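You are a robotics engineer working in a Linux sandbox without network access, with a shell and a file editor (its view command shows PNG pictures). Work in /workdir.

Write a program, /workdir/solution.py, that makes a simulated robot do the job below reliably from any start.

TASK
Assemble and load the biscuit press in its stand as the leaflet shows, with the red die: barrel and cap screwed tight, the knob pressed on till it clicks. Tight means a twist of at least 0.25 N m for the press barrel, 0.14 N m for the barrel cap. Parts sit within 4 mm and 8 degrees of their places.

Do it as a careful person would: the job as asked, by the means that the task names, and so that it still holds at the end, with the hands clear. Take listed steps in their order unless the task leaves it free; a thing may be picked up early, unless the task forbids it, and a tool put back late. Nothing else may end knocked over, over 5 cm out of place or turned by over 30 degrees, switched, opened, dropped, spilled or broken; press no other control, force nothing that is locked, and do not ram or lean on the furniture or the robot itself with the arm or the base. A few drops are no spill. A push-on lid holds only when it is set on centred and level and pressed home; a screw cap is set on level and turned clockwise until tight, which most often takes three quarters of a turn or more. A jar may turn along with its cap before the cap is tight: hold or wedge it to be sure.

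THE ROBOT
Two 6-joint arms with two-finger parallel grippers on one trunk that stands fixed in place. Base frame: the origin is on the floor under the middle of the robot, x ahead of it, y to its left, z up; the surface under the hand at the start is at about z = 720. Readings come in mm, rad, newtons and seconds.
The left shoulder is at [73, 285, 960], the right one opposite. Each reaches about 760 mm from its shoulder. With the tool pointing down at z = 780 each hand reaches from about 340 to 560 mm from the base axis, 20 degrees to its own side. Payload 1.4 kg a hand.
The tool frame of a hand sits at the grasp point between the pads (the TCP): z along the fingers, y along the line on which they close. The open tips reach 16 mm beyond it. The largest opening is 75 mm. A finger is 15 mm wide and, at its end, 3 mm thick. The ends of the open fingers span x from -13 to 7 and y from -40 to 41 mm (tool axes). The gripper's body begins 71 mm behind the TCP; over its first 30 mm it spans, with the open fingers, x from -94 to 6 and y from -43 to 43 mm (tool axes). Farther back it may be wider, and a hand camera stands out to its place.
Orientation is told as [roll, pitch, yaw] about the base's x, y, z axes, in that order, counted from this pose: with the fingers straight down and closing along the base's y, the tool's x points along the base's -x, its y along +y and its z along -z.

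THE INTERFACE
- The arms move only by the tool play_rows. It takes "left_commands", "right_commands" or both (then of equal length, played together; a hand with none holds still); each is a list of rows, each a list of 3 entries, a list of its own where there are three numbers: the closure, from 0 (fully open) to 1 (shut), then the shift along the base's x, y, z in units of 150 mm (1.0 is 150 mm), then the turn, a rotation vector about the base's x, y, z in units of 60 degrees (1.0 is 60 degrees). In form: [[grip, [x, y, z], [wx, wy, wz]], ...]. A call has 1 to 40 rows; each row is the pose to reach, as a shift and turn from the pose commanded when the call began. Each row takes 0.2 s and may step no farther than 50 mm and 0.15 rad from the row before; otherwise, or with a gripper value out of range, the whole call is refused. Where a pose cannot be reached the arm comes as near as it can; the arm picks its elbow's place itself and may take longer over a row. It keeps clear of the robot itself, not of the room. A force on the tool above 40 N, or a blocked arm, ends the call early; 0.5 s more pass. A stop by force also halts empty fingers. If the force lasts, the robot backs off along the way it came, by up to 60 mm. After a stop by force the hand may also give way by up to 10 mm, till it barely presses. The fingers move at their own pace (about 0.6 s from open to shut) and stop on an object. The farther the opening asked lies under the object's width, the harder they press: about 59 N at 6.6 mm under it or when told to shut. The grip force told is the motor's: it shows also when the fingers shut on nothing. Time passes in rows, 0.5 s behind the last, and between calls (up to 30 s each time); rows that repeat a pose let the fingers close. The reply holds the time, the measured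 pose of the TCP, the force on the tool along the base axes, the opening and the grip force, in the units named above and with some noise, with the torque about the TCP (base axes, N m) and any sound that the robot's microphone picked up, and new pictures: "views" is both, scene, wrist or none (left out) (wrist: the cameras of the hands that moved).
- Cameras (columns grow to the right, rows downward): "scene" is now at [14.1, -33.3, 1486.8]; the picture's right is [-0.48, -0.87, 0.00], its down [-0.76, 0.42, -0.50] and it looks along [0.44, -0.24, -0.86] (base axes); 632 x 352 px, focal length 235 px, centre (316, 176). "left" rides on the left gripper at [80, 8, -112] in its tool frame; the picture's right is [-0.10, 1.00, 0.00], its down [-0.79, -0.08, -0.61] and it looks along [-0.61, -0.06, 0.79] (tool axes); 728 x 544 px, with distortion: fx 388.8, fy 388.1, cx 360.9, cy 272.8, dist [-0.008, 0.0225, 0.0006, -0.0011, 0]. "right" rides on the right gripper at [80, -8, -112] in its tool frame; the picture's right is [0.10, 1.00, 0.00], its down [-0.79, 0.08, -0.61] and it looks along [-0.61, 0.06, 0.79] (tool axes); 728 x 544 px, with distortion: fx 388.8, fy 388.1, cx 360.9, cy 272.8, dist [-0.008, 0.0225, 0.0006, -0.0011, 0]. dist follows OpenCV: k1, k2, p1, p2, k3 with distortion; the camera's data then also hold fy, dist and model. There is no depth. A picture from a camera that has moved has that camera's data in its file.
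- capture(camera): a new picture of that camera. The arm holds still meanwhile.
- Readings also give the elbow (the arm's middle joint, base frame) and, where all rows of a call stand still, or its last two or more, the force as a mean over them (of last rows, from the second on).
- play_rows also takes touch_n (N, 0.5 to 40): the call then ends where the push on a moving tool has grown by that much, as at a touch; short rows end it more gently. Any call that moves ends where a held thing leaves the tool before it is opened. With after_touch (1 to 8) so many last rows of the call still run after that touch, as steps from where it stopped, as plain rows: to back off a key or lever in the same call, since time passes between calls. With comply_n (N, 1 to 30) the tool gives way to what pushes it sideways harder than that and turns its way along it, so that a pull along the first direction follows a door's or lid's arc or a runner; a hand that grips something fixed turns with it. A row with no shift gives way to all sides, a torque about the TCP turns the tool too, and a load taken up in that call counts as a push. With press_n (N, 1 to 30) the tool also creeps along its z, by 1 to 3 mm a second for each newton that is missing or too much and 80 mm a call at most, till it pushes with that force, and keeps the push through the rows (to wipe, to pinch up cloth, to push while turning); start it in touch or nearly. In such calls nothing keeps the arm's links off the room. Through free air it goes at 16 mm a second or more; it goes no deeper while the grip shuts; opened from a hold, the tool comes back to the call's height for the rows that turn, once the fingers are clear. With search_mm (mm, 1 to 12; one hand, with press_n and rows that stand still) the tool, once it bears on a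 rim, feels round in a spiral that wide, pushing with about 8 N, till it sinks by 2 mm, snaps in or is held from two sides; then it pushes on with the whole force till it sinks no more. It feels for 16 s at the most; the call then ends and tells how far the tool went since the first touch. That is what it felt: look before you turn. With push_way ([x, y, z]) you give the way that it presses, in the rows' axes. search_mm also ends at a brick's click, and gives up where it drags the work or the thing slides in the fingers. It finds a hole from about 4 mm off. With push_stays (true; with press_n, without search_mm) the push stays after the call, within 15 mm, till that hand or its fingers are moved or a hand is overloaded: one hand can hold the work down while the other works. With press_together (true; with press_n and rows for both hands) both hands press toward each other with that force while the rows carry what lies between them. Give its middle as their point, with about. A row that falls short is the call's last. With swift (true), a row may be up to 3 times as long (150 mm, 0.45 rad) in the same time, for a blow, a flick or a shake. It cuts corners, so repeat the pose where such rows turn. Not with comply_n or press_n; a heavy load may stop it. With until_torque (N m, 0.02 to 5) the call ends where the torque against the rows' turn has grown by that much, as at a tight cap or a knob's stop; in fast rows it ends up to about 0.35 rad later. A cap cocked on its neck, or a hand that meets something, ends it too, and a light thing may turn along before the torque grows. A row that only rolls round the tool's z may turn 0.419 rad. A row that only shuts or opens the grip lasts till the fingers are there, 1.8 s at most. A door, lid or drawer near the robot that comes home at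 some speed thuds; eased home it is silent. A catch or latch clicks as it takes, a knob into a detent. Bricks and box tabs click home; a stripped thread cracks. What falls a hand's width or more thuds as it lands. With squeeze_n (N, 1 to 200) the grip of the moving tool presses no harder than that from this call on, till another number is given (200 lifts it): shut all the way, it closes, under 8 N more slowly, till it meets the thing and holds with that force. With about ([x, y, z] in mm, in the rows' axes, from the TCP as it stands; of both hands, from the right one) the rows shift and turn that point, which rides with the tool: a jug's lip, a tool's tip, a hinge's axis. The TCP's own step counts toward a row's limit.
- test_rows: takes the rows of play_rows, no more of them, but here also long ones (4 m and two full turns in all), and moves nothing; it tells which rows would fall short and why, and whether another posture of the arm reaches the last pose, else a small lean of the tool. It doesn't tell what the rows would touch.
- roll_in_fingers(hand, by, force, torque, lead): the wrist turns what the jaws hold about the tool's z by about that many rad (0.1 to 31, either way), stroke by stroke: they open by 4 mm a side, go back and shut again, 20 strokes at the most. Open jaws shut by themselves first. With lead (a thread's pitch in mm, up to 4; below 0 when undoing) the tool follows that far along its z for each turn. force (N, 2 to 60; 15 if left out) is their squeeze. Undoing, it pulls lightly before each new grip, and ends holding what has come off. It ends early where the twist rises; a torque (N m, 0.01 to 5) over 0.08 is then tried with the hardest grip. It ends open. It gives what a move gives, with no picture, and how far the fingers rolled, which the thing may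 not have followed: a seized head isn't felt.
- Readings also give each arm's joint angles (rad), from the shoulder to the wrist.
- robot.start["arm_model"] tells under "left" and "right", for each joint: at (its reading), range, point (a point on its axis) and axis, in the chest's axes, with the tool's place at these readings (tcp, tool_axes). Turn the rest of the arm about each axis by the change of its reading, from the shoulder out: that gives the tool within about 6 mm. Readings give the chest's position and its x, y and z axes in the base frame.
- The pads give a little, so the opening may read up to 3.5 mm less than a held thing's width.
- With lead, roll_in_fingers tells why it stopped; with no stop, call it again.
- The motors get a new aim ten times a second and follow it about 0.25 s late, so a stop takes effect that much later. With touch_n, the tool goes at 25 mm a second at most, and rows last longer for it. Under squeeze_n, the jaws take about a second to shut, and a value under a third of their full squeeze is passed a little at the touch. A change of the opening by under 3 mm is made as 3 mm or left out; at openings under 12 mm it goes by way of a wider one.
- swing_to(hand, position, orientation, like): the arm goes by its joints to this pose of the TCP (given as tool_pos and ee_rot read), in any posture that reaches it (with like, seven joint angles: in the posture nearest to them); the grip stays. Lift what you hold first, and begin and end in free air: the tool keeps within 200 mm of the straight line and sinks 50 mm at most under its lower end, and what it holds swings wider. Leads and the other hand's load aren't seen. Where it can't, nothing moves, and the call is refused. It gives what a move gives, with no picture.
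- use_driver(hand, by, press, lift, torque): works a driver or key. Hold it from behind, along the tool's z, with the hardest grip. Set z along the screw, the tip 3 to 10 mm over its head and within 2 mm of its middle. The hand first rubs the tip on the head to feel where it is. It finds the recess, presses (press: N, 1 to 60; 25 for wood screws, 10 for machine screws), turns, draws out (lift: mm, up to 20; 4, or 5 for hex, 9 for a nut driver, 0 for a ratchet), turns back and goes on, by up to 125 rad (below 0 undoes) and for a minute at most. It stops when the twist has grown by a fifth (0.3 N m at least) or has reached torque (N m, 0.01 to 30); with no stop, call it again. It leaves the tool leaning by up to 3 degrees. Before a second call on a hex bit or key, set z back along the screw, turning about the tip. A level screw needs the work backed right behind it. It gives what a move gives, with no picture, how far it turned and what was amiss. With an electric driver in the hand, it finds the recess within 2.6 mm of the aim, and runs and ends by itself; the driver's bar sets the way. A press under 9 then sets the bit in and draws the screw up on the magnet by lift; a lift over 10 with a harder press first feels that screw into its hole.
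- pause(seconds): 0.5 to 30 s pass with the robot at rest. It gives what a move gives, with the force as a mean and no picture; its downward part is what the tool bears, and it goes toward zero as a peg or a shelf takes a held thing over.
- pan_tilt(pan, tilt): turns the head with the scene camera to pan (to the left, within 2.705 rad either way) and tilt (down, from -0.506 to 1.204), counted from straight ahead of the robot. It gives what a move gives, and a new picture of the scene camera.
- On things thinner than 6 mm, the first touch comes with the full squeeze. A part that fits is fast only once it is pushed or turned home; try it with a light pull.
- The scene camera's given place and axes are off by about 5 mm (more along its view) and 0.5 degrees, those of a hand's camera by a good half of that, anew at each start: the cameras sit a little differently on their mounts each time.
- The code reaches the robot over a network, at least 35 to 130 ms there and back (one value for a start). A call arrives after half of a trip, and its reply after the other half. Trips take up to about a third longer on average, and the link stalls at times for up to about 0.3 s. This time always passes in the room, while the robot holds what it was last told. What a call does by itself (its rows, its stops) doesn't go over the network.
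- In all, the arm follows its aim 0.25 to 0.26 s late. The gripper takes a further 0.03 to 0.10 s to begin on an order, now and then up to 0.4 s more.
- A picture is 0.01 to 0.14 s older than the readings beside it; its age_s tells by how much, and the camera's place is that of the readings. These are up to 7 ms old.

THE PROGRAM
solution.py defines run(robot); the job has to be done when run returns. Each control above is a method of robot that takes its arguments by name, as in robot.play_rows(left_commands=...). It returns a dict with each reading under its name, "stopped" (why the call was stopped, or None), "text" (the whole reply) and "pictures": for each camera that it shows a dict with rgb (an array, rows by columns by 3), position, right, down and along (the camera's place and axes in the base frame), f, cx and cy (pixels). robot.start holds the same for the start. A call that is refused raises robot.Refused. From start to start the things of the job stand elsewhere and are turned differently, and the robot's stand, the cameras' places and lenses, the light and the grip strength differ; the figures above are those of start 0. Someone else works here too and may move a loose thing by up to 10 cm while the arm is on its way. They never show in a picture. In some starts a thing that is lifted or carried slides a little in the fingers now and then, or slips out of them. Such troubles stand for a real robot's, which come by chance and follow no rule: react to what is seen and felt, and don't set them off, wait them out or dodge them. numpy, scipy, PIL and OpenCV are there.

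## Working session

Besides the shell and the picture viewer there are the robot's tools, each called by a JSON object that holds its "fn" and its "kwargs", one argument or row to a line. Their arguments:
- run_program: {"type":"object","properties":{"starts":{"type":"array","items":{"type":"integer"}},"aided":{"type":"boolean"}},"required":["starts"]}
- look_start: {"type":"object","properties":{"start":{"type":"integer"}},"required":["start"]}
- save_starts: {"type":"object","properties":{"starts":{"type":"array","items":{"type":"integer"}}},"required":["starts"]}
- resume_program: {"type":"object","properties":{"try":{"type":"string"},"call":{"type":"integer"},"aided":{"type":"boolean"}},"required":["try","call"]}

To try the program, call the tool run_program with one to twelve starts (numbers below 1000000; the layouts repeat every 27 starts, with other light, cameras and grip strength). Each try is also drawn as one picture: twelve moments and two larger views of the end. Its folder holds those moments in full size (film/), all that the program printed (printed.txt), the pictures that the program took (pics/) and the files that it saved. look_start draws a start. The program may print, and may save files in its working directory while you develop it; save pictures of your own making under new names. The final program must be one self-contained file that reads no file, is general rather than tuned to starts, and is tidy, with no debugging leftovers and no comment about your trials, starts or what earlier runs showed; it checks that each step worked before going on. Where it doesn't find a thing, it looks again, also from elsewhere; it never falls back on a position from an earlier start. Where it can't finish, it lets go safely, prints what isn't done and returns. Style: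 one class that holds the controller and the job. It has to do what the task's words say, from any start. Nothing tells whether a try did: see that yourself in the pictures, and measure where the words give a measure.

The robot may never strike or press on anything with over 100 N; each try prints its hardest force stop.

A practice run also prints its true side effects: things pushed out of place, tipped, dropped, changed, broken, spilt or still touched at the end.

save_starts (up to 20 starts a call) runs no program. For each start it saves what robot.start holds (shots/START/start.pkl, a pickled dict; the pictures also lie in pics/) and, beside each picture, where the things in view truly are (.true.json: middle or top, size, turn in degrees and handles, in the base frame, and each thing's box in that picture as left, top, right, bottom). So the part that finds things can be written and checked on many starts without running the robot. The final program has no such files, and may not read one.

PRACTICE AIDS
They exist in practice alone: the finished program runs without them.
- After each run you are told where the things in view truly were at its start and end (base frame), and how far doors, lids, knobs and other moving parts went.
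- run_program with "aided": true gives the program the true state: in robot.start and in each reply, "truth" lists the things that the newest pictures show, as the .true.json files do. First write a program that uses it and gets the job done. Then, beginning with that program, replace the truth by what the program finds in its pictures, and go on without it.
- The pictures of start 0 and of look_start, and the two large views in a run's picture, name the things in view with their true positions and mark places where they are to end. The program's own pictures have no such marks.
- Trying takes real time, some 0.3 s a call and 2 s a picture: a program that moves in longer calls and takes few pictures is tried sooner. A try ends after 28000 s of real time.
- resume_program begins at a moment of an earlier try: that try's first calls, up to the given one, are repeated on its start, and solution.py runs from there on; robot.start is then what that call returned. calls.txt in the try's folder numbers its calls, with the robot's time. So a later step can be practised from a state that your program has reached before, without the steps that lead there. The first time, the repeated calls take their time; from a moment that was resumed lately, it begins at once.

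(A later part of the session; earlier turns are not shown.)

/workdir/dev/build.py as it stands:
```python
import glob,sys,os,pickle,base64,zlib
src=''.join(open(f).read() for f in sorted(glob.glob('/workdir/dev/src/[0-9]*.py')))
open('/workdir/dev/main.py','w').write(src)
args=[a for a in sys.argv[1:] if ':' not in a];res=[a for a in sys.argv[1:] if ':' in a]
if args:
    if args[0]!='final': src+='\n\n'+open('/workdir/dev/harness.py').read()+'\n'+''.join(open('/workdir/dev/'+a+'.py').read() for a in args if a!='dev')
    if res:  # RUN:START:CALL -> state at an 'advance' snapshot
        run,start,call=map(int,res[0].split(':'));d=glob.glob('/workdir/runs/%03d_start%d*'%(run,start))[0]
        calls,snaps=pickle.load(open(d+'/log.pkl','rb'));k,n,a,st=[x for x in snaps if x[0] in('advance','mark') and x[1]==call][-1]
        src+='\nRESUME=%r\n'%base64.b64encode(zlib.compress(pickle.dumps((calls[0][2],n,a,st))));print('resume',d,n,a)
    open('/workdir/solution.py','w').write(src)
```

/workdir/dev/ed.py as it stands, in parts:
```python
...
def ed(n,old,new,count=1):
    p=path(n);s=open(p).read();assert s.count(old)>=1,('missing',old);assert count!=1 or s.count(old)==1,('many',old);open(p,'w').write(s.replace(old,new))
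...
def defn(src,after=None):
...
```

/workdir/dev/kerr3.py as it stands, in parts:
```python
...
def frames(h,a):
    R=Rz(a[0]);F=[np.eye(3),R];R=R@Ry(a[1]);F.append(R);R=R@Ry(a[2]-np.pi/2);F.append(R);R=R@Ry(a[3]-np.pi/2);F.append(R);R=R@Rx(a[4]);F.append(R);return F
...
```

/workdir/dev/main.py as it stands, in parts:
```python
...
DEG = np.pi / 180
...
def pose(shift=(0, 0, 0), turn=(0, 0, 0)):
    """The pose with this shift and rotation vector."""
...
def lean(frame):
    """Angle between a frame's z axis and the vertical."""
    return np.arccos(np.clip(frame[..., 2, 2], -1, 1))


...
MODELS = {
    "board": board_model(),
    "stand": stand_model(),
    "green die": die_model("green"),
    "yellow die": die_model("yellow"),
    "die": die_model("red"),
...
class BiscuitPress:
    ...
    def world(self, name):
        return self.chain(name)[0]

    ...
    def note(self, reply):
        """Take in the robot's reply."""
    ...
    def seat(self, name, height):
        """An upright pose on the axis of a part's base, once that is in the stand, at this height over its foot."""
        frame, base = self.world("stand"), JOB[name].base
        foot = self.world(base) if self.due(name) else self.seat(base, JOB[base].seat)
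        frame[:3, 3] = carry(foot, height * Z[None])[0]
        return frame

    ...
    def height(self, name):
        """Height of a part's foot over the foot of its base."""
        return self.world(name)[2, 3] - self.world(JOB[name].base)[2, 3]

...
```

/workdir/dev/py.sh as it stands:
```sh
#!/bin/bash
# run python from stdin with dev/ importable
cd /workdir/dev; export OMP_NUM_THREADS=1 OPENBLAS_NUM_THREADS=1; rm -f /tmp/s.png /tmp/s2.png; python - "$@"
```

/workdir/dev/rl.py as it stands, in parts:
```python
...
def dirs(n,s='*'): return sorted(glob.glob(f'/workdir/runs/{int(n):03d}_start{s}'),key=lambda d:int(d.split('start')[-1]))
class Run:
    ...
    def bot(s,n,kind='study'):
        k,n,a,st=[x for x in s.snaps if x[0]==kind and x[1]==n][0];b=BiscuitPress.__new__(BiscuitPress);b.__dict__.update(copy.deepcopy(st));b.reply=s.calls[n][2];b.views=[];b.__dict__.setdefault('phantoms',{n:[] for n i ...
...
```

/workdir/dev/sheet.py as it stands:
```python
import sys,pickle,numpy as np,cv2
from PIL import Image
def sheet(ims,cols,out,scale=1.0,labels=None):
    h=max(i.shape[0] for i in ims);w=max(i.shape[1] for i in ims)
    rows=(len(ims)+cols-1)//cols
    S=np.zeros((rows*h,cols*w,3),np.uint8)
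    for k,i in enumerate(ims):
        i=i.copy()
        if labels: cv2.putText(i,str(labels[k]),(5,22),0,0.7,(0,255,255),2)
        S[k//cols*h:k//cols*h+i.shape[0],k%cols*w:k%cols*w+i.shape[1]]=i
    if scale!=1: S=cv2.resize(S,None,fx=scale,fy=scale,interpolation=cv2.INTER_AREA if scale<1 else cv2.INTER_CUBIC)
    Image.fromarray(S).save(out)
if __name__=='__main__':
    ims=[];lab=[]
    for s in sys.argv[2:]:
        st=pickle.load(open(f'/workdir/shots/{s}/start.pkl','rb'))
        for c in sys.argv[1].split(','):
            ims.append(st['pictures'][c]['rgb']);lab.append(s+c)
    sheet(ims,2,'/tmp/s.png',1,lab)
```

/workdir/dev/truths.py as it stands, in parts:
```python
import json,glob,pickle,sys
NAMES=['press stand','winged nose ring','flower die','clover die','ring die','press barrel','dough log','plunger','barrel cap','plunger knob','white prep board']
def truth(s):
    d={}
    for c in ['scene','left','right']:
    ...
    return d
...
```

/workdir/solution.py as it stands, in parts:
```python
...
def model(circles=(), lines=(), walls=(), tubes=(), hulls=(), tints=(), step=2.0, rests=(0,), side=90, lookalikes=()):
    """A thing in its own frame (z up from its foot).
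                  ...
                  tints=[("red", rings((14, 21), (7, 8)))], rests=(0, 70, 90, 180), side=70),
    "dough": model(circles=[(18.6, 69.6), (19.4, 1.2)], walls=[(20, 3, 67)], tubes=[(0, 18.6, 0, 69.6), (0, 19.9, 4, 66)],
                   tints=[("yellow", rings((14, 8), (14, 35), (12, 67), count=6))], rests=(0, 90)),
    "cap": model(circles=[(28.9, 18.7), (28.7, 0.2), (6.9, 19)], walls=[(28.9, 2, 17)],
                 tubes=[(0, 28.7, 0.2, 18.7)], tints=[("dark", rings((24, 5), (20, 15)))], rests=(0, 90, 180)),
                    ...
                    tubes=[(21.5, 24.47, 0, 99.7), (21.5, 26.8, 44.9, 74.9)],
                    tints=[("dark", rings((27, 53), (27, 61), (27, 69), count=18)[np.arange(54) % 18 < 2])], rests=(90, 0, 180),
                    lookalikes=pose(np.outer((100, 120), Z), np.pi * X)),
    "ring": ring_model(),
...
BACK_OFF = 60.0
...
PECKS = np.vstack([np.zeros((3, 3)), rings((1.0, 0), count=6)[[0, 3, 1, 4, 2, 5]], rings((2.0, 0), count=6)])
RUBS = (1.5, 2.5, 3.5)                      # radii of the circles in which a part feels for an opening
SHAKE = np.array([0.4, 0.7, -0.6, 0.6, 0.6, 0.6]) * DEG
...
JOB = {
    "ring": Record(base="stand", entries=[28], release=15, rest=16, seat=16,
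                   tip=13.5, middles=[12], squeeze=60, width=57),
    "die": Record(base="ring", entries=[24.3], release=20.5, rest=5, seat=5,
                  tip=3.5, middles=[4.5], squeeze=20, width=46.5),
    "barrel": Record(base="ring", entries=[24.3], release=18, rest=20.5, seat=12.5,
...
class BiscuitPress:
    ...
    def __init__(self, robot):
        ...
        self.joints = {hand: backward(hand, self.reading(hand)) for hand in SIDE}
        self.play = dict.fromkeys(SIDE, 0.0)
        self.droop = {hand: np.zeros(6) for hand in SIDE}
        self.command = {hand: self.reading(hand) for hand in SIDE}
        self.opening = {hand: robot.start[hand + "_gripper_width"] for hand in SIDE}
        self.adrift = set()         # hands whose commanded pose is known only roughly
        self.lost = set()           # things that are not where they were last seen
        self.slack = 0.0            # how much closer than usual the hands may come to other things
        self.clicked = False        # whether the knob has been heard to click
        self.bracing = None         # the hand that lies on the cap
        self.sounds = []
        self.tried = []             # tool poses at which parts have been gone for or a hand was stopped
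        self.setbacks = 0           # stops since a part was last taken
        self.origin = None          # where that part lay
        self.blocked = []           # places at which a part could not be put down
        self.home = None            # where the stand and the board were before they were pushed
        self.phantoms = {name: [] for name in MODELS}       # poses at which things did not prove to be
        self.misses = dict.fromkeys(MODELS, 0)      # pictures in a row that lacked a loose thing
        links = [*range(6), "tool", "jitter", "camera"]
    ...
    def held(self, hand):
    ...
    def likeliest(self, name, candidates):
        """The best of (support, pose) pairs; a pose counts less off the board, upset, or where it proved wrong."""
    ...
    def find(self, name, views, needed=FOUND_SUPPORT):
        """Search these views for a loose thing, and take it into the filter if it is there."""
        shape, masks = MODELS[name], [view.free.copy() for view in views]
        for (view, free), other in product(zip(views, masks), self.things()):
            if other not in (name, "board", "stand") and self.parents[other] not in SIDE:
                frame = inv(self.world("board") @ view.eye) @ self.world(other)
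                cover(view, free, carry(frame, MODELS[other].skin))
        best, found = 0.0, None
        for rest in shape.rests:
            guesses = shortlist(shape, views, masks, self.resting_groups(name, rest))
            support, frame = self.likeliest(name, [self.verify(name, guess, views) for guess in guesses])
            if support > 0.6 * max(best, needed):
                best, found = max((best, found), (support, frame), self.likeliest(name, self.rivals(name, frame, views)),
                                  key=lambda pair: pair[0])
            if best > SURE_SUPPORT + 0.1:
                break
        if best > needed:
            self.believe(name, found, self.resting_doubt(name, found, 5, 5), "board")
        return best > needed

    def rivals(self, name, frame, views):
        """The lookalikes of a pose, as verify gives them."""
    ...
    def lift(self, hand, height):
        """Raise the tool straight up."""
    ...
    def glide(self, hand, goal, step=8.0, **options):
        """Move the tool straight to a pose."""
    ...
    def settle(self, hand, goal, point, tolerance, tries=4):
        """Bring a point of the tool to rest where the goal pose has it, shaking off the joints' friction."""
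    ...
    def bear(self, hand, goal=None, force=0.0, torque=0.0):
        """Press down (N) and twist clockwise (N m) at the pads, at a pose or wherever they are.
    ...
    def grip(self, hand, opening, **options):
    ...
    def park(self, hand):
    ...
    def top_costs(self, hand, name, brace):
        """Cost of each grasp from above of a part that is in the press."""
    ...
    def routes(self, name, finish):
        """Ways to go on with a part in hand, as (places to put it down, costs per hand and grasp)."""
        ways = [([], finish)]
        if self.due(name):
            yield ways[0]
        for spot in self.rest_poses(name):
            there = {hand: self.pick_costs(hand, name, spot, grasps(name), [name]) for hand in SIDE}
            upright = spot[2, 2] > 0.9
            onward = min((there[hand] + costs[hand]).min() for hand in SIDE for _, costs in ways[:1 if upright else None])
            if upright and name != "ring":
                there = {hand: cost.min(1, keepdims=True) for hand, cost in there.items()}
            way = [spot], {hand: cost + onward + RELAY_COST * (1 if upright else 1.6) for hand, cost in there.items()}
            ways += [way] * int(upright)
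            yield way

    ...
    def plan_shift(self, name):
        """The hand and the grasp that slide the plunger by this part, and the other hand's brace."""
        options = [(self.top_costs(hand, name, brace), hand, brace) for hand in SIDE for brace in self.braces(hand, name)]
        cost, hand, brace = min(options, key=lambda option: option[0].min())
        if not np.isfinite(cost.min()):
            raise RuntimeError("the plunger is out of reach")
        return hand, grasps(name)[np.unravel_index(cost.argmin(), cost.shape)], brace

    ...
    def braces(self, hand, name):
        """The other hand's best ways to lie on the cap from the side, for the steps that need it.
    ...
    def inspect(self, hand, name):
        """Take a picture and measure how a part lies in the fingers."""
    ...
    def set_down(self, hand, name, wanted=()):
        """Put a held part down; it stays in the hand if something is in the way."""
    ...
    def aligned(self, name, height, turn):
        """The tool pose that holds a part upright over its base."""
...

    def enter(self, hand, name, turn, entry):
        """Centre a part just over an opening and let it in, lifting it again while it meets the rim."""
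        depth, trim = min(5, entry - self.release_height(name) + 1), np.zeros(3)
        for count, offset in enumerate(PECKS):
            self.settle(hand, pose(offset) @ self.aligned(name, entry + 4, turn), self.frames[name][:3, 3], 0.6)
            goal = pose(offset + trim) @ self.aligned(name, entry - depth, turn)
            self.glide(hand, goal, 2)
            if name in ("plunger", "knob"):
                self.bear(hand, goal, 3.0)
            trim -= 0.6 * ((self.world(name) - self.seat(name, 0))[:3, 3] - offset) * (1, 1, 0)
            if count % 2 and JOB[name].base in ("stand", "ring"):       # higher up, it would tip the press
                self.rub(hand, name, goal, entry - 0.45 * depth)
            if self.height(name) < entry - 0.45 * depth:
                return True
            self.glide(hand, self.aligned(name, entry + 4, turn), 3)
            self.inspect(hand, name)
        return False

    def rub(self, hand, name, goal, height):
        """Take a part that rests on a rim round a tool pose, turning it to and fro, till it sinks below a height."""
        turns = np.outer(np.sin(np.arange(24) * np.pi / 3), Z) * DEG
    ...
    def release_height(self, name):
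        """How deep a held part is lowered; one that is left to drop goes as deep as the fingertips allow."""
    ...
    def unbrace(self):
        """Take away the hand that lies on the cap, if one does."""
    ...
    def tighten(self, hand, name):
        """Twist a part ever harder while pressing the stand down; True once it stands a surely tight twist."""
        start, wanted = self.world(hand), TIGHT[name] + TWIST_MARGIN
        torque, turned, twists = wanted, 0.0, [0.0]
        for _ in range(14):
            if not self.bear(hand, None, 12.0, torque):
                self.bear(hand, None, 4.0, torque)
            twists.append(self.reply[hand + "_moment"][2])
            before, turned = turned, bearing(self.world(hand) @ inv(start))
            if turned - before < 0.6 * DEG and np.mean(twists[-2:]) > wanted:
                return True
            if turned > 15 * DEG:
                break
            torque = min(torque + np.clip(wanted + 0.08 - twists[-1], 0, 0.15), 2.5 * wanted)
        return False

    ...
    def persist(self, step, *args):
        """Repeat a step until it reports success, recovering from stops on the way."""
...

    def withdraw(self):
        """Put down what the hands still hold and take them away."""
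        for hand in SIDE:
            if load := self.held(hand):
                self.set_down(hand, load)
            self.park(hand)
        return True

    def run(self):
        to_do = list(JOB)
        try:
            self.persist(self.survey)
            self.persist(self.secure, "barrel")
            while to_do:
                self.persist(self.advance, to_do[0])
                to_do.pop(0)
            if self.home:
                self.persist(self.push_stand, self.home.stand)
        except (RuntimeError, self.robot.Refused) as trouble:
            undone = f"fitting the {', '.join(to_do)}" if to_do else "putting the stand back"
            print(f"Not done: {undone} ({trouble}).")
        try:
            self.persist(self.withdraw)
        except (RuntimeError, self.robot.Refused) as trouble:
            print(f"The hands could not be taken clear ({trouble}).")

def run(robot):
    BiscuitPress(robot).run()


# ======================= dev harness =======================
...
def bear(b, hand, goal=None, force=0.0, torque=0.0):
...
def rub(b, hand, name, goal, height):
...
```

```bash
cd /workdir/dev; ./py.sh <<'E'
from rl import *
import re
for run in (30,32,33,34):
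  for d in dirs(run):
    try: r=Run(d)
    except Exception as e: print(d,e); continue
    for l in open(d+'/out.txt'):
        m=re.match(r'#(\d+) t\d+ enter (\w+) (die) \S+ \S+ -> True',l)
        if not m: continue
        n,h,name=int(m[1]),m[2],m[3]
        k=max(x[1] for x in r.snaps if x[0]=='studied' and x[1]<=n)
        b,_=r.bot(k,'studied');out=[]
        for i in range(k+1,n+4):
            if r.calls[i][0]=='test_rows': continue
            b.note(r.calls[i][2])
            if i>=n:
                e=(b.world(name)@pose(MODELS[name].centre)-b.seat(name,MODELS[name].centre[2]))[:3,3]
                out.append('xy %.1f h %.1f'%(norm(e[:2]),b.height(name)))
        print(run,r.start,n,n-k,'lean %.1f'%(lean(b.world(name))/DEG),' | '.join(out))
E
```

```text
30 2 92 4 lean 0.5 xy 1.5 h 22.2 | xy 1.6 h 22.8 | xy 1.5 h 22.5 | xy 1.5 h 22.6
30 3 74 3 lean 0.1 xy 0.9 h 21.5 | xy 0.3 h 21.6 | xy 0.7 h 22.2 | xy 0.7 h 22.0
30 11 75 5 lean 0.4 xy 0.4 h 22.9 | xy 1.2 h 23.2 | xy 1.4 h 22.9 | xy 1.3 h 22.9
30 12 89 2 lean 0.7 xy 1.4 h 19.6 | xy 1.1 h 20.1 | xy 1.2 h 19.9 | xy 1.2 h 19.9
30 16 129 5 lean 0.2 xy 0.7 h 21.7 | xy 0.6 h 21.9 | xy 0.5 h 22.1 | xy 0.4 h 22.2
30 24 108 6 lean 0.1 xy 0.2 h 22.5 | xy 0.8 h 23.4 | xy 1.0 h 24.1 | xy 0.9 h 23.9
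30 25 96 6 lean 0.3 xy 2.3 h 22.3 | xy 1.8 h 21.6 | xy 1.4 h 22.3 | xy 1.8 h 23.3
30 52 84 5 lean 0.4 xy 1.3 h 19.9 | xy 1.5 h 20.4 | xy 1.4 h 20.4 | xy 2.6 h 21.2
32 58 165 6 lean 0.4 xy 2.1 h 23.3 | xy 0.8 h 24.5 | xy 0.5 h 24.8 | xy 0.4 h 24.6
32 59 83 4 lean 0.3 xy 1.7 h 20.8 | xy 1.9 h 20.7 | xy 2.3 h 20.9 | xy 2.9 h 20.8
32 62 102 5 lean 0.0 xy 0.6 h 21.8 | xy 0.7 h 22.6 | xy 0.9 h 21.8 | xy 0.9 h 22.0
32 64 104 5 lean 0.1 xy 0.5 h 20.5 | xy 1.0 h 22.9 | xy 1.2 h 23.1 | xy 1.0 h 23.0
32 67 91 5 lean 0.3 xy 0.7 h 21.8 | xy 0.5 h 22.2 | xy 0.5 h 22.0 | xy 0.8 h 22.3
32 77 98 3 lean 0.3 xy 0.7 h 21.6 | xy 0.7 h 21.6 | xy 0.7 h 21.4 | xy 0.6 h 21.9
32 80 98 2 lean 0.2 xy 0.2 h 19.8 | xy 1.0 h 19.8 | xy 1.1 h 20.2 | xy 1.2 h 19.9
33 54 82 3 lean 0.3 xy 0.6 h 21.8 | xy 0.3 h 21.8 | xy 0.2 h 22.1 | xy 1.3 h 22.5
33 55 95 2 lean 0.1 xy 1.1 h 21.1 | xy 1.8 h 22.3 | xy 1.8 h 22.6 | xy 1.8 h 22.5
33 60 163 5 lean 0.4 xy 0.3 h 21.1 | xy 0.7 h 21.9 | xy 0.3 h 21.9 | xy 1.9 h 22.7
33 61 137 5 lean 0.2 xy 1.2 h 21.8 | xy 1.6 h 23.4 | xy 1.1 h 21.8 | xy 1.2 h 22.4
33 63 118 5 lean 0.4 xy 0.2 h 22.0 | xy 0.6 h 23.0 | xy 0.5 h 22.7 | xy 0.3 h 22.7
33 68 93 5 lean 0.2 xy 0.8 h 22.6 | xy 0.1 h 23.2 | xy 0.9 h 23.1 | xy 0.9 h 23.0
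33 76 72 3 lean 0.4 xy 0.2 h 19.5 | xy 0.4 h 19.5 | xy 0.8 h 20.3 | xy 0.9 h 19.4
33 79 105 5 lean 0.3 xy 1.2 h 23.0 | xy 0.8 h 24.0 | xy 0.6 h 24.5 | xy 0.6 h 24.1
34 60 83 5 lean 0.3 xy 0.2 h 22.4 | xy 0.8 h 23.0 | xy 1.3 h 22.6 | xy 2.7 h 25.1
34 63 184 5 lean 0.7 xy 0.4 h 22.1 | xy 0.8 h 21.8 | xy 1.2 h 22.6 | xy 1.6 h 22.4
34 69 95 5 lean 1.9 xy 3.3 h 22.3 | xy 3.4 h 22.5 | xy 3.5 h 22.1 | xy 10.1 h 22.5
34 71 100 5 lean 0.7 xy 0.9 h 21.0 | xy 0.3 h 21.4 | xy 1.4 h 21.6 | xy 1.1 h 21.3
34 72 99 5 lean 0.1 xy 1.1 h 20.7 | xy 0.8 h 20.3 | xy 1.0 h 21.2 | xy 1.4 h 20.7
34 73 95 4 lean 0.5 xy 0.6 h 20.9 | xy 0.3 h 20.9 | xy 1.1 h 21.3 | xy 1.3 h 21.4
34 74 107 5 lean 0.2 xy 0.9 h 21.4 | xy 0.5 h 21.5 | xy 0.7 h 21.9 | xy 0.7 h 22.8
34 75 78 5 lean 0.1 xy 0.1 h 21.5 | xy 0.3 h 21.3 | xy 0.7 h 22.6 | xy 0.8 h 22.3
34 76 70 5 lean 0.3 xy 0.5 h 21.2 | xy 1.6 h 21.1 | xy 2.2 h 21.6 | xy 1.6 h 21.9
```

```bash
cd /workdir/dev; cp -r src /workdir/dev/src_034; head -c 1500 ../runs/034_start69/calls.txt; echo; awk 'length>120{print FILENAME": "FNR": "length}' src/*.py; python -c "import pyflakes" 2>&1; ./py.sh <<'E'
import re,ast,collections
s=open('/workdir/dev/main.py').read();t=ast.parse(s)
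names=[]
for n in ast.walk(t):
    if isinstance(n,ast.FunctionDef): names.append(n.name)
for n in t.body:
    if isinstance(n,ast.Assign):
        for x in ast.walk(n.targets[0]):
            if isinstance(x,ast.Name): names.append(x.id)
    if isinstance(n,(ast.Import,ast.ImportFrom)): names+=[a.asname or a.name for a in n.names]
for n in names:
    c=len(re.findall(r'\b%s\b'%n,s))
    if c<2: print('unused',n)
attrs=collections.Counter(re.findall(r'self\.(\w+)',s))
print([a for a,c in attrs.items() if c<2 and a not in names])
# unused locals / args
for f in ast.walk(t):
    if isinstance(f,ast.FunctionDef):
        st={x.id for x in ast.walk(f) if isinstance(x,ast.Name) and isinstance(x.ctx,ast.Store)}|{a.arg for a in f.args.args}
        ld={x.id for x in ast.walk(f) if isinstance(x,ast.Name) and isinstance(x.ctx,ast.Load)}
        u=st-ld-{'_'}
        if u: print(f.name,u)
E
```

```text
1 1.6 s play_rows
2 4.4 s play_rows
3 5.6 s pan_tilt
4 11.1 s play_rows
5 11.9 s play_rows
6 16.4 s play_rows
7 17.2 s play_rows
8 20.4 s play_rows
9 21.2 s play_rows
10 23.1 s play_rows
11 24.0 s play_rows
12 25.9 s play_rows
13 26.8 s play_rows
14 28.7 s play_rows
15 34.4 s play_rows
16 35.2 s play_rows
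17 39.7 s play_rows
18 40.6 s play_rows
19 43.2 s play_rows
20 44.0 s play_rows
21 45.8 s play_rows
22 46.7 s play_rows
23 48.6 s play_rows
24 49.5 s play_rows
25 82.5 s play_rows
26 86.2 s play_rows
27 87.0 s play_rows
28 90.9 s play_rows
29 91.8 s play_rows
30 94.5 s play_rows
31 95.4 s play_rows
32 98.0 s play_rows
33 100.4 s play_rows
34 102.8 s play_rows
35 104.4 s play_rows
36 105.5 s pause
37 107.0 s play_rows
38 107.8 s play_rows
39 116.7 s play_rows
40 119.3 s play_rows
41 120.2 s play_rows
42 122.9 s play_rows
43 123.7 s play_rows
44 126.3 s play_rows
45 128.0 s play_rows
46 129.2 s play_rows
47 134.9 s play_rows
48 135.7 s play_rows
49 136.8 s play_rows
50 138.8 s play_rows
51 139.7 s play_rows
52 144.6 s play_rows
53 145.5 s play_rows
54 148.3 s play_rows
55 149.1 s play_rows
56 151.0 s play_rows
57 151.8 s play_rows
58 154.4 s play_rows
59 156.9 s play_rows
60 158.0 s pause
61 159.5 s play_rows
62 161.2 s play_rows
63 167.1 s play_rows
64 168.4 s play_rows
65 172.1 s play_rows
66 173.1 s play_rows
67 175.8 s play_rows
68 178.3 s play_rows
69 180.9 s play_rows
70 183.7 s play_rows
71 185.8 s play_rows
72 186.9 s play_rows
73 188.2 s play_rows
74 191.0 s play_rows
src/2_models.py: 100: 122
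src/2_models.py: 107: 128
src/5_finding.py: 110: 121
src/7_planning.py: 87: 122
src/7_planning.py: 145: 122
Traceback (most recent call last):
  File "<string>", line 1, in <module>
    import pyflakes
ModuleNotFoundError: No module named 'pyflakes'
unused __init__
[]
raised {'self'}
```

```bash
cd /workdir/dev; ./py.sh <<'E'
from ed import *
defn('''
    def enter(self, hand, name, turn, entry):
        """Centre a part just over an opening and let it in, lifting it again while it meets the rim."""
        depth, trim = min(5, entry - self.release_height(name) + 1), np.zeros(3)
        for count, offset in enumerate(PECKS):
            self.settle(hand, pose(offset) @ self.aligned(name, entry + 4, turn), self.frames[name][:3, 3], 0.6)
            goal = pose(offset + trim) @ self.aligned(name, entry - depth, turn)
            self.glide(hand, goal, 2)
            if name in ("plunger", "knob"):
                self.bear(hand, goal, 3.0)
            trim -= 0.6 * (self.off_centre(name) - offset)
            if count % 2 and JOB[name].base in ("stand", "ring"):       # higher up, it would tip the press
                self.rub(hand, name, goal, entry - 0.45 * depth)
            # The die cannot be held deep enough for its height alone to tell that it is in.
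            if self.height(name) < entry - 0.45 * depth and (name != "die" or norm(self.off_centre(name)) < DIE_PLAY):
                return True
            self.glide(hand, self.aligned(name, entry + 4, turn), 3)
            self.inspect(hand, name)
        return False
''')
defn('''
    def off_centre(self, name):
        """The level way from the axis of a part's base to the part's foot."""
        return (self.world(name) - self.seat(name, 0))[:3, 3] * (1, 1, 0)
''',after='height')
ed(4,'''RUBS = (1.5, 2.5, 3.5) ''','''DIE_PLAY = 2.5                              # how far off centre the die can be in the mouth of the ring
RUBS = (1.5, 2.5, 3.5) ''')
ed(4,'''        self.clicked = False        # whether the knob has been heard to click
''','''        self.clicked = False        # whether the knob has been heard to click
        self.twists = {}            # the twists that the screwed parts have stood
''')
ed(8,'''            if turned - before < 0.6 * DEG and np.mean(twists[-2:]) > wanted:
                return True
''','''            if turned - before < 0.6 * DEG and np.mean(twists[-2:]) > wanted:
                self.twists[name] = np.mean(twists[-2:])
                return True
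''')
defn('''
    def withdraw(self):
        """Put down what the hands still hold, let go of the press and take the hands away."""
        self.unbrace()
        for hand in SIDE:
            if load := self.held(hand):
                self.set_down(hand, load)
            elif self.opening[hand] == 0:
                self.grip(hand, 75)
                self.lift(hand, BACK_OFF)
            self.park(hand)
        return True
''')
defn('''
    def run(self):
        """Do the job; whatever goes wrong, end with the hands clear and say what is left."""
        to_do = list(JOB)
        try:
            self.persist(self.survey)
            self.persist(self.secure, "barrel")
            while to_do:
                self.persist(self.advance, to_do[0])
                to_do.pop(0)
            if self.home:
                self.persist(self.push_stand, self.home.stand)
            twists = ", ".join(f"the {name} stood {twist:.2f} N m" for name, twist in self.twists.items())
            print(f"The press is assembled and loaded: {twists}, and the knob clicked.")
        except Exception as trouble:
            undone = f"fitting the {', '.join(to_do)}" if to_do else "putting the stand back"
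            print(f"Not done: {undone} ({trouble}).")
        try:
            self.persist(self.withdraw)
        except Exception as trouble:
            print(f"The hands could not be taken clear ({trouble}).")
''')
ed(8,'''f"the {name} stood {twist:.2f} N m" for name, twist in self.twists.items()''','''f"the {name} stood {torque:.2f} N m" for name, torque in self.twists.items()''')
ed(2,'''    "dough": model(circles=[(18.6, 69.6), (19.4, 1.2)], walls=[(20, 3, 67)], tubes=[(0, 18.6, 0, 69.6), (0, 19.9, 4, 66)],
''','''    "dough": model(circles=[(18.6, 69.6), (19.4, 1.2)], walls=[(20, 3, 67)],
                   tubes=[(0, 18.6, 0, 69.6), (0, 19.9, 4, 66)],
''')
ed(2,'''[np.arange(54) % 18 < 2])], rests=(90, 0, 180),
                    lookalikes=''','''[np.arange(54) % 18 < 2])],
                    rests=(90, 0, 180), lookalikes=''')
ed(5,'''                best, found = max((best, found), (support, frame), self.likeliest(name, self.rivals(name, frame, views)),
                                  key=lambda pair: pair[0])
''','''                rival = self.likeliest(name, self.rivals(name, frame, views))
                best, found = max((best, found), (support, frame), rival, key=lambda pair: pair[0])
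''')
ed(7,'''            onward = min((there[hand] + costs[hand]).min() for hand in SIDE for _, costs in ways[:1 if upright else None])
''','''            sequels = ways[:1] if upright else ways
            onward = min((there[hand] + costs[hand]).min() for hand in SIDE for _, costs in sequels)
''')
ed(7,'''        options = [(self.top_costs(hand, name, brace), hand, brace) for hand in SIDE for brace in self.braces(hand, name)]
''','''        options = [(self.top_costs(hand, name, brace), hand, brace)
                   for hand in SIDE for brace in self.braces(hand, name)]
''')
E
cd /workdir; python dev/build.py final; awk 'length>120{print FILENAME": "FNR": "length}' solution.py; tail -c 900 solution.py | cat -A | tail -12; python -m py_compile solution.py && wc solution.py; grep -n -B3 -A1 "^# -----\|^    # -----" solution.py | head -120
```

```text
            twists = ", ".join(f"the {name} stood {torque:.2f} N m" for name, torque in self.twists.items())$
            print(f"The press is assembled and loaded: {twists}, and the knob clicked.")$
        except Exception as trouble:$
            undone = f"fitting the {', '.join(to_do)}" if to_do else "putting the stand back"$
            print(f"Not done: {undone} ({trouble}).")$
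        try:$
            self.persist(self.withdraw)$
        except Exception as trouble:$
            print(f"The hands could not be taken clear ({trouble}).")$
$
def run(robot):$
    BiscuitPress(robot).run()$
  2063  13197 108555 solution.py
23-CHANCE = np.random.default_rng(0)
24-
25-
26:# ---------------------------------------------------------------- poses
27-
--
102-    return np.array(path[1:])
103-
104-
105:# ---------------------------------------------------------------- arms
106-
--
229-    return np.vstack([np.linspace(a, b, n, endpoint=False) for a, b, n in zip(route, route[1:], counts)] + [route[-1]])
230-
231-
232:# ---------------------------------------------------------------- models
233-
--
413-    return out
414-
415-
416:# ---------------------------------------------------------------- pictures
417-
--
678-    return np.stack(np.meshgrid(*axes, indexing="ij"), -1).reshape(-1, len(axes))
679-
680-
681:# ---------------------------------------------------------------- the robot and its job
682-
--
813-            mount = inv(self.reading(hand)) @ camera_pose(robot.start["pictures"][hand])
814-            self.believe((hand, "camera"), mount, spread((2, 2, 4), 0.2), hand)
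815-
816:    # ------------------------------------------------------------ the filter
817-
--
944-            self.joints[hand] = joints
945-        return reply
946-
947:    # ------------------------------------------------------------ finding things
948-
--
1149-                if not self.locate(name) and name in needed:
1150-                    raise RuntimeError(f"the {name} was not found")
1151-
1152:    # ------------------------------------------------------------ moving
1153-
--
1345-        if hand != self.bracing and norm((self.world(hand) - parking(hand))[:3, 3]) > 40:
1346-            self.travel(hand, parking(hand))
1347-
1348:    # ------------------------------------------------------------ planning
1349-
--
1535-        cost += 3 * ramp(tools[:, :2, 2] @ outward / norm(outward), 0.2, 0.8)
1536-        return [Record(cost=cost[i], hold=holds[i], opening=opening, force=force) for i in np.argsort(cost)[:8]]
1537-
1538:    # ------------------------------------------------------------ handling
1539-
--
1657-        else:
1658-            self.disbelieve(name)
1659-
1660:    # ------------------------------------------------------------ fitting
1661-
--
1966-        self.home = self.home or Record(stand=place, board=self.world("board"))
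1967-        return self.push_stand(place + gap * (1 - (BRACE_REACH - 35) / norm(gap)))
1968-
1969:    # ------------------------------------------------------------ the job
1970-
```

```bash
cd /workdir; printf '\n\ndef run(robot):\n    BiscuitPress(robot).run()\n' > dev/src/9_run.py; python dev/build.py final; tail -6 solution.py; python -m py_compile solution.py && cp solution.py dev/final_035.py
```

```text
        except Exception as trouble:
            print(f"The hands could not be taken clear ({trouble}).")


def run(robot):
    BiscuitPress(robot).run()
```

{"fn": "run_program", "kwargs": {
  "starts": [100,101,102,103,104,105,106,107]
}}

```text
start 100: the program ran to its end; ended at 1506 s after 703 calls; force stops 0; side effects: none; picture: runs/035_start100/film.png
truly, at the start (base frame, mm): press stand middle [481.0, 103.0, 744.0], turned -125.0 degrees; winged nose ring middle [424.0, 355.0, 742.0], turned 177.0 degrees; flower die middle [446.0, 254.0, 734.0], turned -75.0 degrees; dough log middle [505.0, -30.0, 765.0], turned -156.0 degrees; plunger middle [715.0, -251.0, 758.0], turned -158.0 degrees; press barrel middle [679.0, 93.0, 757.0], turned -34.0 degrees; barrel cap middle [546.0, -160.0, 739.0], turned -169.0 degrees; plunger knob middle [440.0, -196.0, 744.0], turned 19.0 degrees; sugared doughnut middle [578.0, -519.0, 888.0]; sugared doughnut middle [580.0, -638.0, 888.0]; clover die middle [541.0, 300.0, 734.0], turned -88.0 degrees; doughnut tray middle [625.0, -580.0, 878.0], turned -90.0 degrees; sugared doughnut middle [670.0, -521.0, 888.0]; cooking apple middle [521.0, -474.0, 666.0], turned -8.0 degrees; cooking apple middle [529.0, -567.0, 666.0], turned -29.0 degrees
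truly, at the end (base frame, mm): press stand middle [482.0, 103.0, 744.0], turned -125.0 degrees; winged nose ring middle [482.0, 104.0, 758.0], turned -125.0 degrees; plunger middle [482.0, 104.0, 862.0], turned 129.0 degrees; press barrel middle [482.0, 104.0, 809.0], turned -62.0 degrees; barrel cap middle [482.0, 104.0, 857.0], turned 84.0 degrees; plunger knob middle [482.0, 104.0, 898.0], turned 22.0 degrees; sugared doughnut middle [578.0, -519.0, 888.0]; clover die middle [541.0, 300.0, 734.0], turned -88.0 degrees; sugared doughnut middle [580.0, -638.0, 888.0]; doughnut tray middle [625.0, -580.0, 878.0], turned -90.0 degrees; cooking apple middle [521.0, -474.0, 666.0], turned -8.0 degrees; sugared doughnut middle [670.0, -521.0, 888.0]
truly, parts that move: pasta roller crank turns from 0 (shut) to 360 (open) degrees: -0 at the start, -0 to -0 on the way, -0 at the end; cooking apple basket slides from 0 (shut) to 250 (open) mm: 0 at the start, 0 to 0 on the way, 0 at the end
The press is assembled and loaded: the barrel stood 0.59 N m, the cap stood 0.38 N m, and the knob clicked.

start 101: the program ran to its end; ended at 1163 s after 524 calls; force stops 0; side effects: none; picture: runs/035_start101/film.png
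truly, at the start (base frame, mm): press stand middle [554.0, -127.0, 744.0], turned 71.0 degrees; winged nose ring middle [414.0, -7.0, 742.0], turned 112.0 degrees; flower die middle [384.0, 217.0, 733.0], turned 38.0 degrees; dough log middle [601.0, -256.0, 765.0], turned -116.0 degrees; plunger middle [421.0, -191.0, 763.0], turned -107.0 degrees; press barrel middle [631.0, 33.0, 757.0], turned -109.0 degrees; barrel cap middle [525.0, -268.0, 739.0], turned 161.0 degrees; plunger knob middle [514.0, -364.0, 744.0], turned 36.0 degrees; white prep board middle [526.0, -106.0, 725.0], turned -91.0 degrees; clover die middle [533.0, 159.0, 734.0], turned -91.0 degrees; ring die middle [613.0, 133.0, 734.0], turned -91.0 degrees
truly, at the end (base frame, mm): press stand middle [555.0, -127.0, 744.0], turned 70.0 degrees; winged nose ring middle [555.0, -127.0, 758.0], turned 70.0 degrees; plunger middle [555.0, -127.0, 862.0], turned -114.0 degrees; press barrel middle [555.0, -127.0, 809.0], turned -91.0 degrees; barrel cap middle [555.0, -127.0, 857.0], turned 26.0 degrees; plunger knob middle [555.0, -127.0, 898.0], turned 80.0 degrees; sugared doughnut middle [528.0, -669.0, 888.0]; clover die middle [533.0, 159.0, 734.0], turned -91.0 degrees; white prep board middle [526.0, -106.0, 725.0], turned -91.0 degrees
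truly, parts that move: pasta roller crank turns from 0 (shut) to 360 (open) degrees: -0 at the start, -0 to -0 on the way, -0 at the end; cooking apple basket slides from 0 (shut) to 250 (open) mm: 0 at the start, 0 to 0 on the way, 0 at the end
The press is assembled and loaded: the barrel stood 0.57 N m, the cap stood 0.54 N m, and the knob clicked.

start 102: the program ran to its end; ended at 1366 s after 620 calls; force stops 0; side effects: none; picture: runs/035_start102/film.png
truly, at the start (base frame, mm): press stand middle [541.0, 60.0, 744.0], turned -139.0 degrees; winged nose ring middle [250.0, 112.0, 742.0], turned -29.0 degrees; flower die middle [335.0, 18.0, 734.0], turned -120.0 degrees; dough log middle [400.0, 102.0, 765.0], turned 86.0 degrees; plunger middle [587.0, -73.0, 763.0], turned -147.0 degrees; press barrel middle [394.0, -42.0, 757.0], turned 167.0 degrees; barrel cap middle [430.0, 205.0, 739.0], turned -156.0 degrees; plunger knob middle [666.0, -182.0, 744.0], turned -145.0 degrees; clover die middle [234.0, 257.0, 734.0], turned -45.0 degrees; ring die middle [309.0, 296.0, 734.0], turned -45.0 degrees; white prep board middle [417.0, 65.0, 725.0], turned -45.0 degrees; biscuit press leaflet middle [629.0, 416.0, 1006.0], turned -44.0 degrees
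truly, at the end (base frame, mm): press stand middle [541.0, 59.0, 744.0], turned -140.0 degrees; winged nose ring middle [541.0, 59.0, 758.0], turned 40.0 degrees; plunger middle [541.0, 59.0, 862.0], turned -149.0 degrees; press barrel middle [541.0, 59.0, 809.0], turned 60.0 degrees; barrel cap middle [541.0, 59.0, 857.0], turned -50.0 degrees; plunger knob middle [541.0, 59.0, 898.0], turned -91.0 degrees; ring die middle [309.0, 296.0, 734.0], turned -45.0 degrees; clover die middle [234.0, 257.0, 734.0], turned -45.0 degrees; biscuit press leaflet middle [629.0, 416.0, 1006.0], turned -44.0 degrees; white prep board middle [417.0, 65.0, 725.0], turned -45.0 degrees
truly, parts that move: pasta roller crank turns from 0 (shut) to 360 (open) degrees: -0 at the start, -0 to -0 on the way, -0 at the end; cooking apple basket slides from 0 (shut) to 250 (open) mm: 0 at the start, 0 to 0 on the way, 0 at the end
The press is assembled and loaded: the barrel stood 0.62 N m, the cap stood 0.39 N m, and the knob clicked.

start 103: the program ran to its end; ended at 1288 s after 561 calls; force stops 0; side effects: none; picture: runs/035_start103/film.png
truly, at the start (base frame, mm): press stand middle [501.0, 74.0, 744.0], turned 120.0 degrees; winged nose ring middle [306.0, 123.0, 742.0], turned 126.0 degrees; flower die middle [363.0, 32.0, 734.0], turned 167.0 degrees; dough log middle [438.0, -51.0, 765.0], turned -60.0 degrees; plunger middle [549.0, -164.0, 763.0], turned -26.0 degrees; press barrel middle [590.0, -26.0, 757.0], turned 126.0 degrees; barrel cap middle [636.0, 149.0, 739.0], turned 132.0 degrees; plunger knob middle [754.0, -128.0, 744.0], turned -98.0 degrees; clover die middle [319.0, 283.0, 734.0], turned -47.0 degrees; ring die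 middle [394.0, 320.0, 734.0], turned -47.0 degrees; white prep board middle [497.0, 87.0, 725.0], turned -47.0 degrees
truly, at the end (base frame, mm): press stand middle [501.0, 74.0, 744.0], turned 119.0 degrees; winged nose ring middle [501.0, 74.0, 758.0], turned 119.0 degrees; plunger middle [501.0, 75.0, 862.0], turned -67.0 degrees; press barrel middle [501.0, 74.0, 809.0], turned 100.0 degrees; barrel cap middle [501.0, 74.0, 857.0], turned -81.0 degrees; plunger knob middle [501.0, 75.0, 898.0], turned -128.0 degrees; clover die middle [319.0, 283.0, 734.0], turned -47.0 degrees; ring die middle [394.0, 320.0, 734.0], turned -47.0 degrees; biscuit press leaflet middle [665.0, 429.0, 1006.0], turned -47.0 degrees; white prep board middle [497.0, 87.0, 725.0], turned -47.0 degrees
truly, parts that move: pasta roller crank turns from 0 (shut) to 360 (open) degrees: -0 at the start, -0 to -0 on the way, -0 at the end; pasta roller front roll turns from 0 (shut) to 360 (open) degrees: 0 at the start, 0 to 0 on the way, 0 at the end; cooking apple basket slides from 0 (shut) to 250 (open) mm: 0 at the start, 0 to 0 on the way, 0 at the end
The press is assembled and loaded: the barrel stood 0.55 N m, the cap stood 0.55 N m, and the knob clicked.

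start 104: the program ran to its end; ended at 1103 s after 477 calls; force stops 0; side effects: none; picture: runs/035_start104/film.png
truly, at the start (base frame, mm): press stand middle [470.0, -111.0, 744.0], turned 143.0 degrees; winged nose ring middle [254.0, -91.0, 739.0], turned -77.0 degrees; flower die middle [324.0, 243.0, 734.0], turned 14.0 degrees; dough log middle [521.0, -240.0, 765.0], turned -173.0 degrees; plunger middle [531.0, -446.0, 763.0], turned 5.0 degrees; press barrel middle [539.0, 40.0, 757.0], turned 17.0 degrees; barrel cap middle [311.0, -262.0, 739.0], turned -78.0 degrees; plunger knob middle [450.0, -338.0, 744.0], turned -5.0 degrees; clover die middle [410.0, 165.0, 734.0], turned -90.0 degrees; white prep board middle [405.0, -100.0, 725.0], turned -90.0 degrees; ring die middle [490.0, 140.0, 734.0], turned -90.0 degrees; sugared doughnut middle [428.0, -669.0, 888.0]; sugared doughnut middle [520.0, -671.0, 888.0]; pasta roller crank middle [753.0, -345.0, 928.0], turned to -0.0 degrees (shut 0.0, open 360.0); cooking apple middle [371.0, -624.0, 666.0], turned -8.0 degrees; doughnut tray middle [475.0, -730.0, 878.0], turned -90.0 degrees
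truly, at the end (base frame, mm): press stand middle [470.0, -111.0, 744.0], turned 142.0 degrees; winged nose ring middle [470.0, -110.0, 758.0], turned 142.0 degrees; plunger middle [469.0, -111.0, 862.0], turned 106.0 degrees; press barrel middle [470.0, -110.0, 809.0], turned 5.0 degrees; barrel cap middle [470.0, -111.0, 857.0], turned -149.0 degrees; plunger knob middle [469.0, -111.0, 898.0], turned 82.0 degrees; sugared doughnut middle [428.0, -669.0, 888.0]; clover die middle [410.0, 165.0, 734.0], turned -90.0 degrees; sugared doughnut middle [520.0, -671.0, 888.0]; white prep board middle [405.0, -100.0, 725.0], turned -90.0 degrees; ring die middle [490.0, 140.0, 734.0], turned -90.0 degrees; doughnut tray middle [475.0, -730.0, 878.0], turned -90.0 degrees; cooking apple middle [371.0, -624.0, 666.0], turned -8.0 degrees
truly, parts that move: pasta roller crank turns from 0 (shut) to 360 (open) degrees: -0 at the start, -0 to -0 on the way, -0 at the end; pasta roller front roll turns from 0 (shut) to 360 (open) degrees: 0 at the start, 0 to 0 on the way, 0 at the end; cooking apple basket slides from 0 (shut) to 250 (open) mm: 0 at the start, 0 to 0 on the way, 0 at the end
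The press is assembled and loaded: the barrel stood 0.53 N m, the cap stood 0.36 N m, and the knob clicked.

start 105: the program ran to its end; ended at 1193 s after 524 calls; force stops 0; side effects: none; picture: runs/035_start105/film.png
truly, at the start (base frame, mm): press stand middle [461.0, -52.0, 744.0], turned -68.0 degrees; winged nose ring middle [573.0, 132.0, 742.0], turned -153.0 degrees; flower die middle [357.0, 80.0, 734.0], turned -84.0 degrees; dough log middle [582.0, -136.0, 765.0], turned -123.0 degrees; plunger middle [520.0, -284.0, 763.0], turned -118.0 degrees; press barrel middle [339.0, 304.0, 757.0], turned -83.0 degrees; barrel cap middle [337.0, -270.0, 739.0], turned -73.0 degrees; plunger knob middle [328.0, -124.0, 744.0], turned 170.0 degrees; sugared doughnut middle [478.0, -519.0, 888.0]; white prep board middle [471.0, 39.0, 725.0], turned -91.0 degrees; sugared doughnut middle [570.0, -521.0, 888.0]; cooking apple middle [421.0, -474.0, 666.0], turned -8.0 degrees; doughnut tray middle [525.0, -580.0, 878.0], turned -90.0 degrees; sugared doughnut middle [480.0, -638.0, 888.0]; cooking apple middle [535.0, -467.0, 666.0], turned 2.0 degrees; clover die middle [482.0, 304.0, 734.0], turned -91.0 degrees
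truly, at the end (base frame, mm): press stand middle [461.0, -52.0, 744.0], turned -68.0 degrees; winged nose ring middle [461.0, -52.0, 758.0], turned 111.0 degrees; plunger middle [460.0, -52.0, 862.0], turned -22.0 degrees; press barrel middle [461.0, -52.0, 809.0], turned 165.0 degrees; barrel cap middle [461.0, -52.0, 857.0], turned 122.0 degrees; plunger knob middle [460.0, -52.0, 898.0], turned 97.0 degrees; sugared doughnut middle [478.0, -519.0, 888.0]; clover die middle [482.0, 304.0, 734.0], turned -91.0 degrees; sugared doughnut middle [570.0, -521.0, 888.0]; doughnut tray middle [525.0, -580.0, 878.0], turned -90.0 degrees; sugared doughnut middle [480.0, -638.0, 888.0]; cooking apple middle [421.0, -474.0, 666.0], turned -8.0 degrees; ring die middle [562.0, 277.0, 734.0], turned -91.0 degrees; sugared doughnut middle [571.0, -638.0, 888.0]; cooking apple middle [429.0, -567.0, 666.0], turned -29.0 degrees; cooking apple middle [535.0, -467.0, 666.0], turned 2.0 degrees
truly, parts that move: pasta roller crank turns from 0 (shut) to 360 (open) degrees: -0 at the start, -0 to -0 on the way, -0 at the end; cooking apple basket slides from 0 (shut) to 250 (open) mm: 0 at the start, 0 to 0 on the way, 0 at the end
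The press is assembled and loaded: the barrel stood 0.50 N m, the cap stood 0.42 N m, and the knob clicked.

start 106: the program ran to its end; ended at 1293 s after 651 calls; force stops 0; side effects: none; picture: runs/035_start106/film.png
truly, at the start (base frame, mm): press stand middle [566.0, -344.0, 744.0], turned 170.0 degrees; winged nose ring middle [355.0, 21.0, 740.0], turned -88.0 degrees; flower die middle [427.0, 218.0, 734.0], turned -65.0 degrees; dough log middle [368.0, -309.0, 765.0], turned 64.0 degrees; plunger middle [373.0, -224.0, 763.0], turned 92.0 degrees; press barrel middle [550.0, 59.0, 757.0], turned -67.0 degrees; barrel cap middle [601.0, -145.0, 739.0], turned 107.0 degrees; plunger knob middle [391.0, -144.0, 744.0], turned 30.0 degrees; white prep board middle [505.0, -100.0, 725.0], turned -90.0 degrees; clover die middle [510.0, 165.0, 734.0], turned -90.0 degrees; ring die middle [590.0, 140.0, 734.0], turned -90.0 degrees
truly, at the end (base frame, mm): press stand middle [584.0, -369.0, 744.0], turned 172.0 degrees; winged nose ring middle [584.0, -369.0, 758.0], turned 171.0 degrees; plunger middle [585.0, -370.0, 862.0], turned 52.0 degrees; press barrel middle [584.0, -369.0, 809.0], turned -134.0 degrees; barrel cap middle [584.0, -369.0, 857.0], turned -102.0 degrees; plunger knob middle [585.0, -370.0, 898.0], turned -7.0 degrees; sugared doughnut middle [528.0, -669.0, 888.0]; clover die middle [509.0, 138.0, 734.0], turned -88.0 degrees; white prep board middle [513.0, -127.0, 725.0], turned -88.0 degrees
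truly, parts that move: pasta roller crank turns from 0 (shut) to 360 (open) degrees: -0 at the start, -0 to -0 on the way, -0 at the end; cooking apple basket slides from 0 (shut) to 250 (open) mm: 0 at the start, 0 to 0 on the way, 0 at the end
Not done: putting the stand back (the stand cannot be moved).

start 107: the program ran to its end; ended at 1250 s after 583 calls; force stops 0; side effects: none; picture: runs/035_start107/film.png
truly, at the start (base frame, mm): press stand middle [542.0, -115.0, 744.0], turned 155.0 degrees; winged nose ring middle [303.0, -105.0, 742.0], turned -73.0 degrees; flower die middle [446.0, 132.0, 734.0], turned -13.0 degrees; dough log middle [381.0, -417.0, 765.0], turned 73.0 degrees; plunger middle [457.0, -289.0, 763.0], turned 178.0 degrees; press barrel middle [359.0, 272.0, 757.0], turned 124.0 degrees; barrel cap middle [300.0, -358.0, 739.0], turned -19.0 degrees; plunger knob middle [377.0, -190.0, 744.0], turned -3.0 degrees; white prep board middle [428.0, -62.0, 725.0], turned -90.0 degrees; clover die middle [434.0, 203.0, 734.0], turned -90.0 degrees; ring die middle [514.0, 178.0, 734.0], turned -90.0 degrees; sugared doughnut middle [428.0, -619.0, 888.0]; sugared doughnut middle [520.0, -621.0, 888.0]
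truly, at the end (base frame, mm): press stand middle [543.0, -116.0, 744.0], turned 154.0 degrees; winged nose ring middle [543.0, -116.0, 758.0], turned -27.0 degrees; plunger middle [544.0, -116.0, 862.0], turned -88.0 degrees; press barrel middle [543.0, -116.0, 809.0], turned -94.0 degrees; barrel cap middle [543.0, -116.0, 857.0], turned -81.0 degrees; plunger knob middle [544.0, -116.0, 898.0], turned -2.0 degrees; sugared doughnut middle [428.0, -619.0, 888.0]; clover die middle [434.0, 203.0, 734.0], turned -90.0 degrees; sugared doughnut middle [520.0, -621.0, 888.0]; doughnut tray middle [475.0, -680.0, 878.0], turned -90.0 degrees; cooking apple middle [371.0, -574.0, 666.0], turned -8.0 degrees; ring die middle [514.0, 178.0, 734.0], turned -90.0 degrees; sugared doughnut middle [430.0, -738.0, 888.0]; white prep board middle [428.0, -62.0, 725.0], turned -90.0 degrees; cooking apple middle [485.0, -567.0, 666.0], turned 2.0 degrees
truly, parts that move: pasta roller crank turns from 0 (shut) to 360 (open) degrees: -0 at the start, -0 to -0 on the way, -0 at the end; pasta roller front roll turns from 0 (shut) to 360 (open) degrees: 0 at the start, 0 to 0 on the way, 0 at the end; pasta roller back roll turns from 0 (shut) to 360 (open) degrees: -0 at the start, -0 to -0 on the way, -0 at the end; cooking apple basket slides from 0 (shut) to 250 (open) mm: 0 at the start, 0 to 0 on the way, 0 at the end
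The press is assembled and loaded: the barrel stood 0.64 N m, the cap stood 0.59 N m, and the knob clicked.
```

```bash
cd /workdir
ls runs/035_start106 runs/035_start106/film; cat runs/035_start106/printed.txt; tail -5 runs/035_start106/calls.txt; cmp solution.py dev/final_035.py && echo same
```

```text
runs/035_start106:
calls.txt
film
film.png
pics
printed.txt
solution.py

runs/035_start106/film:
00_0s.png
01_31s.png
02_97s.png
03_158s.png
04_221s.png
05_312s.png
06_436s.png
07_605s.png
08_793s.png
09_980s.png
10_1148s.png
11_1293s.png
Not done: putting the stand back (the stand cannot be moved).
647 1284.4 s play_rows
648 1285.1 s play_rows
649 1289.0 s play_rows
650 1289.7 s play_rows
651 1292.9 s play_rows
same
```

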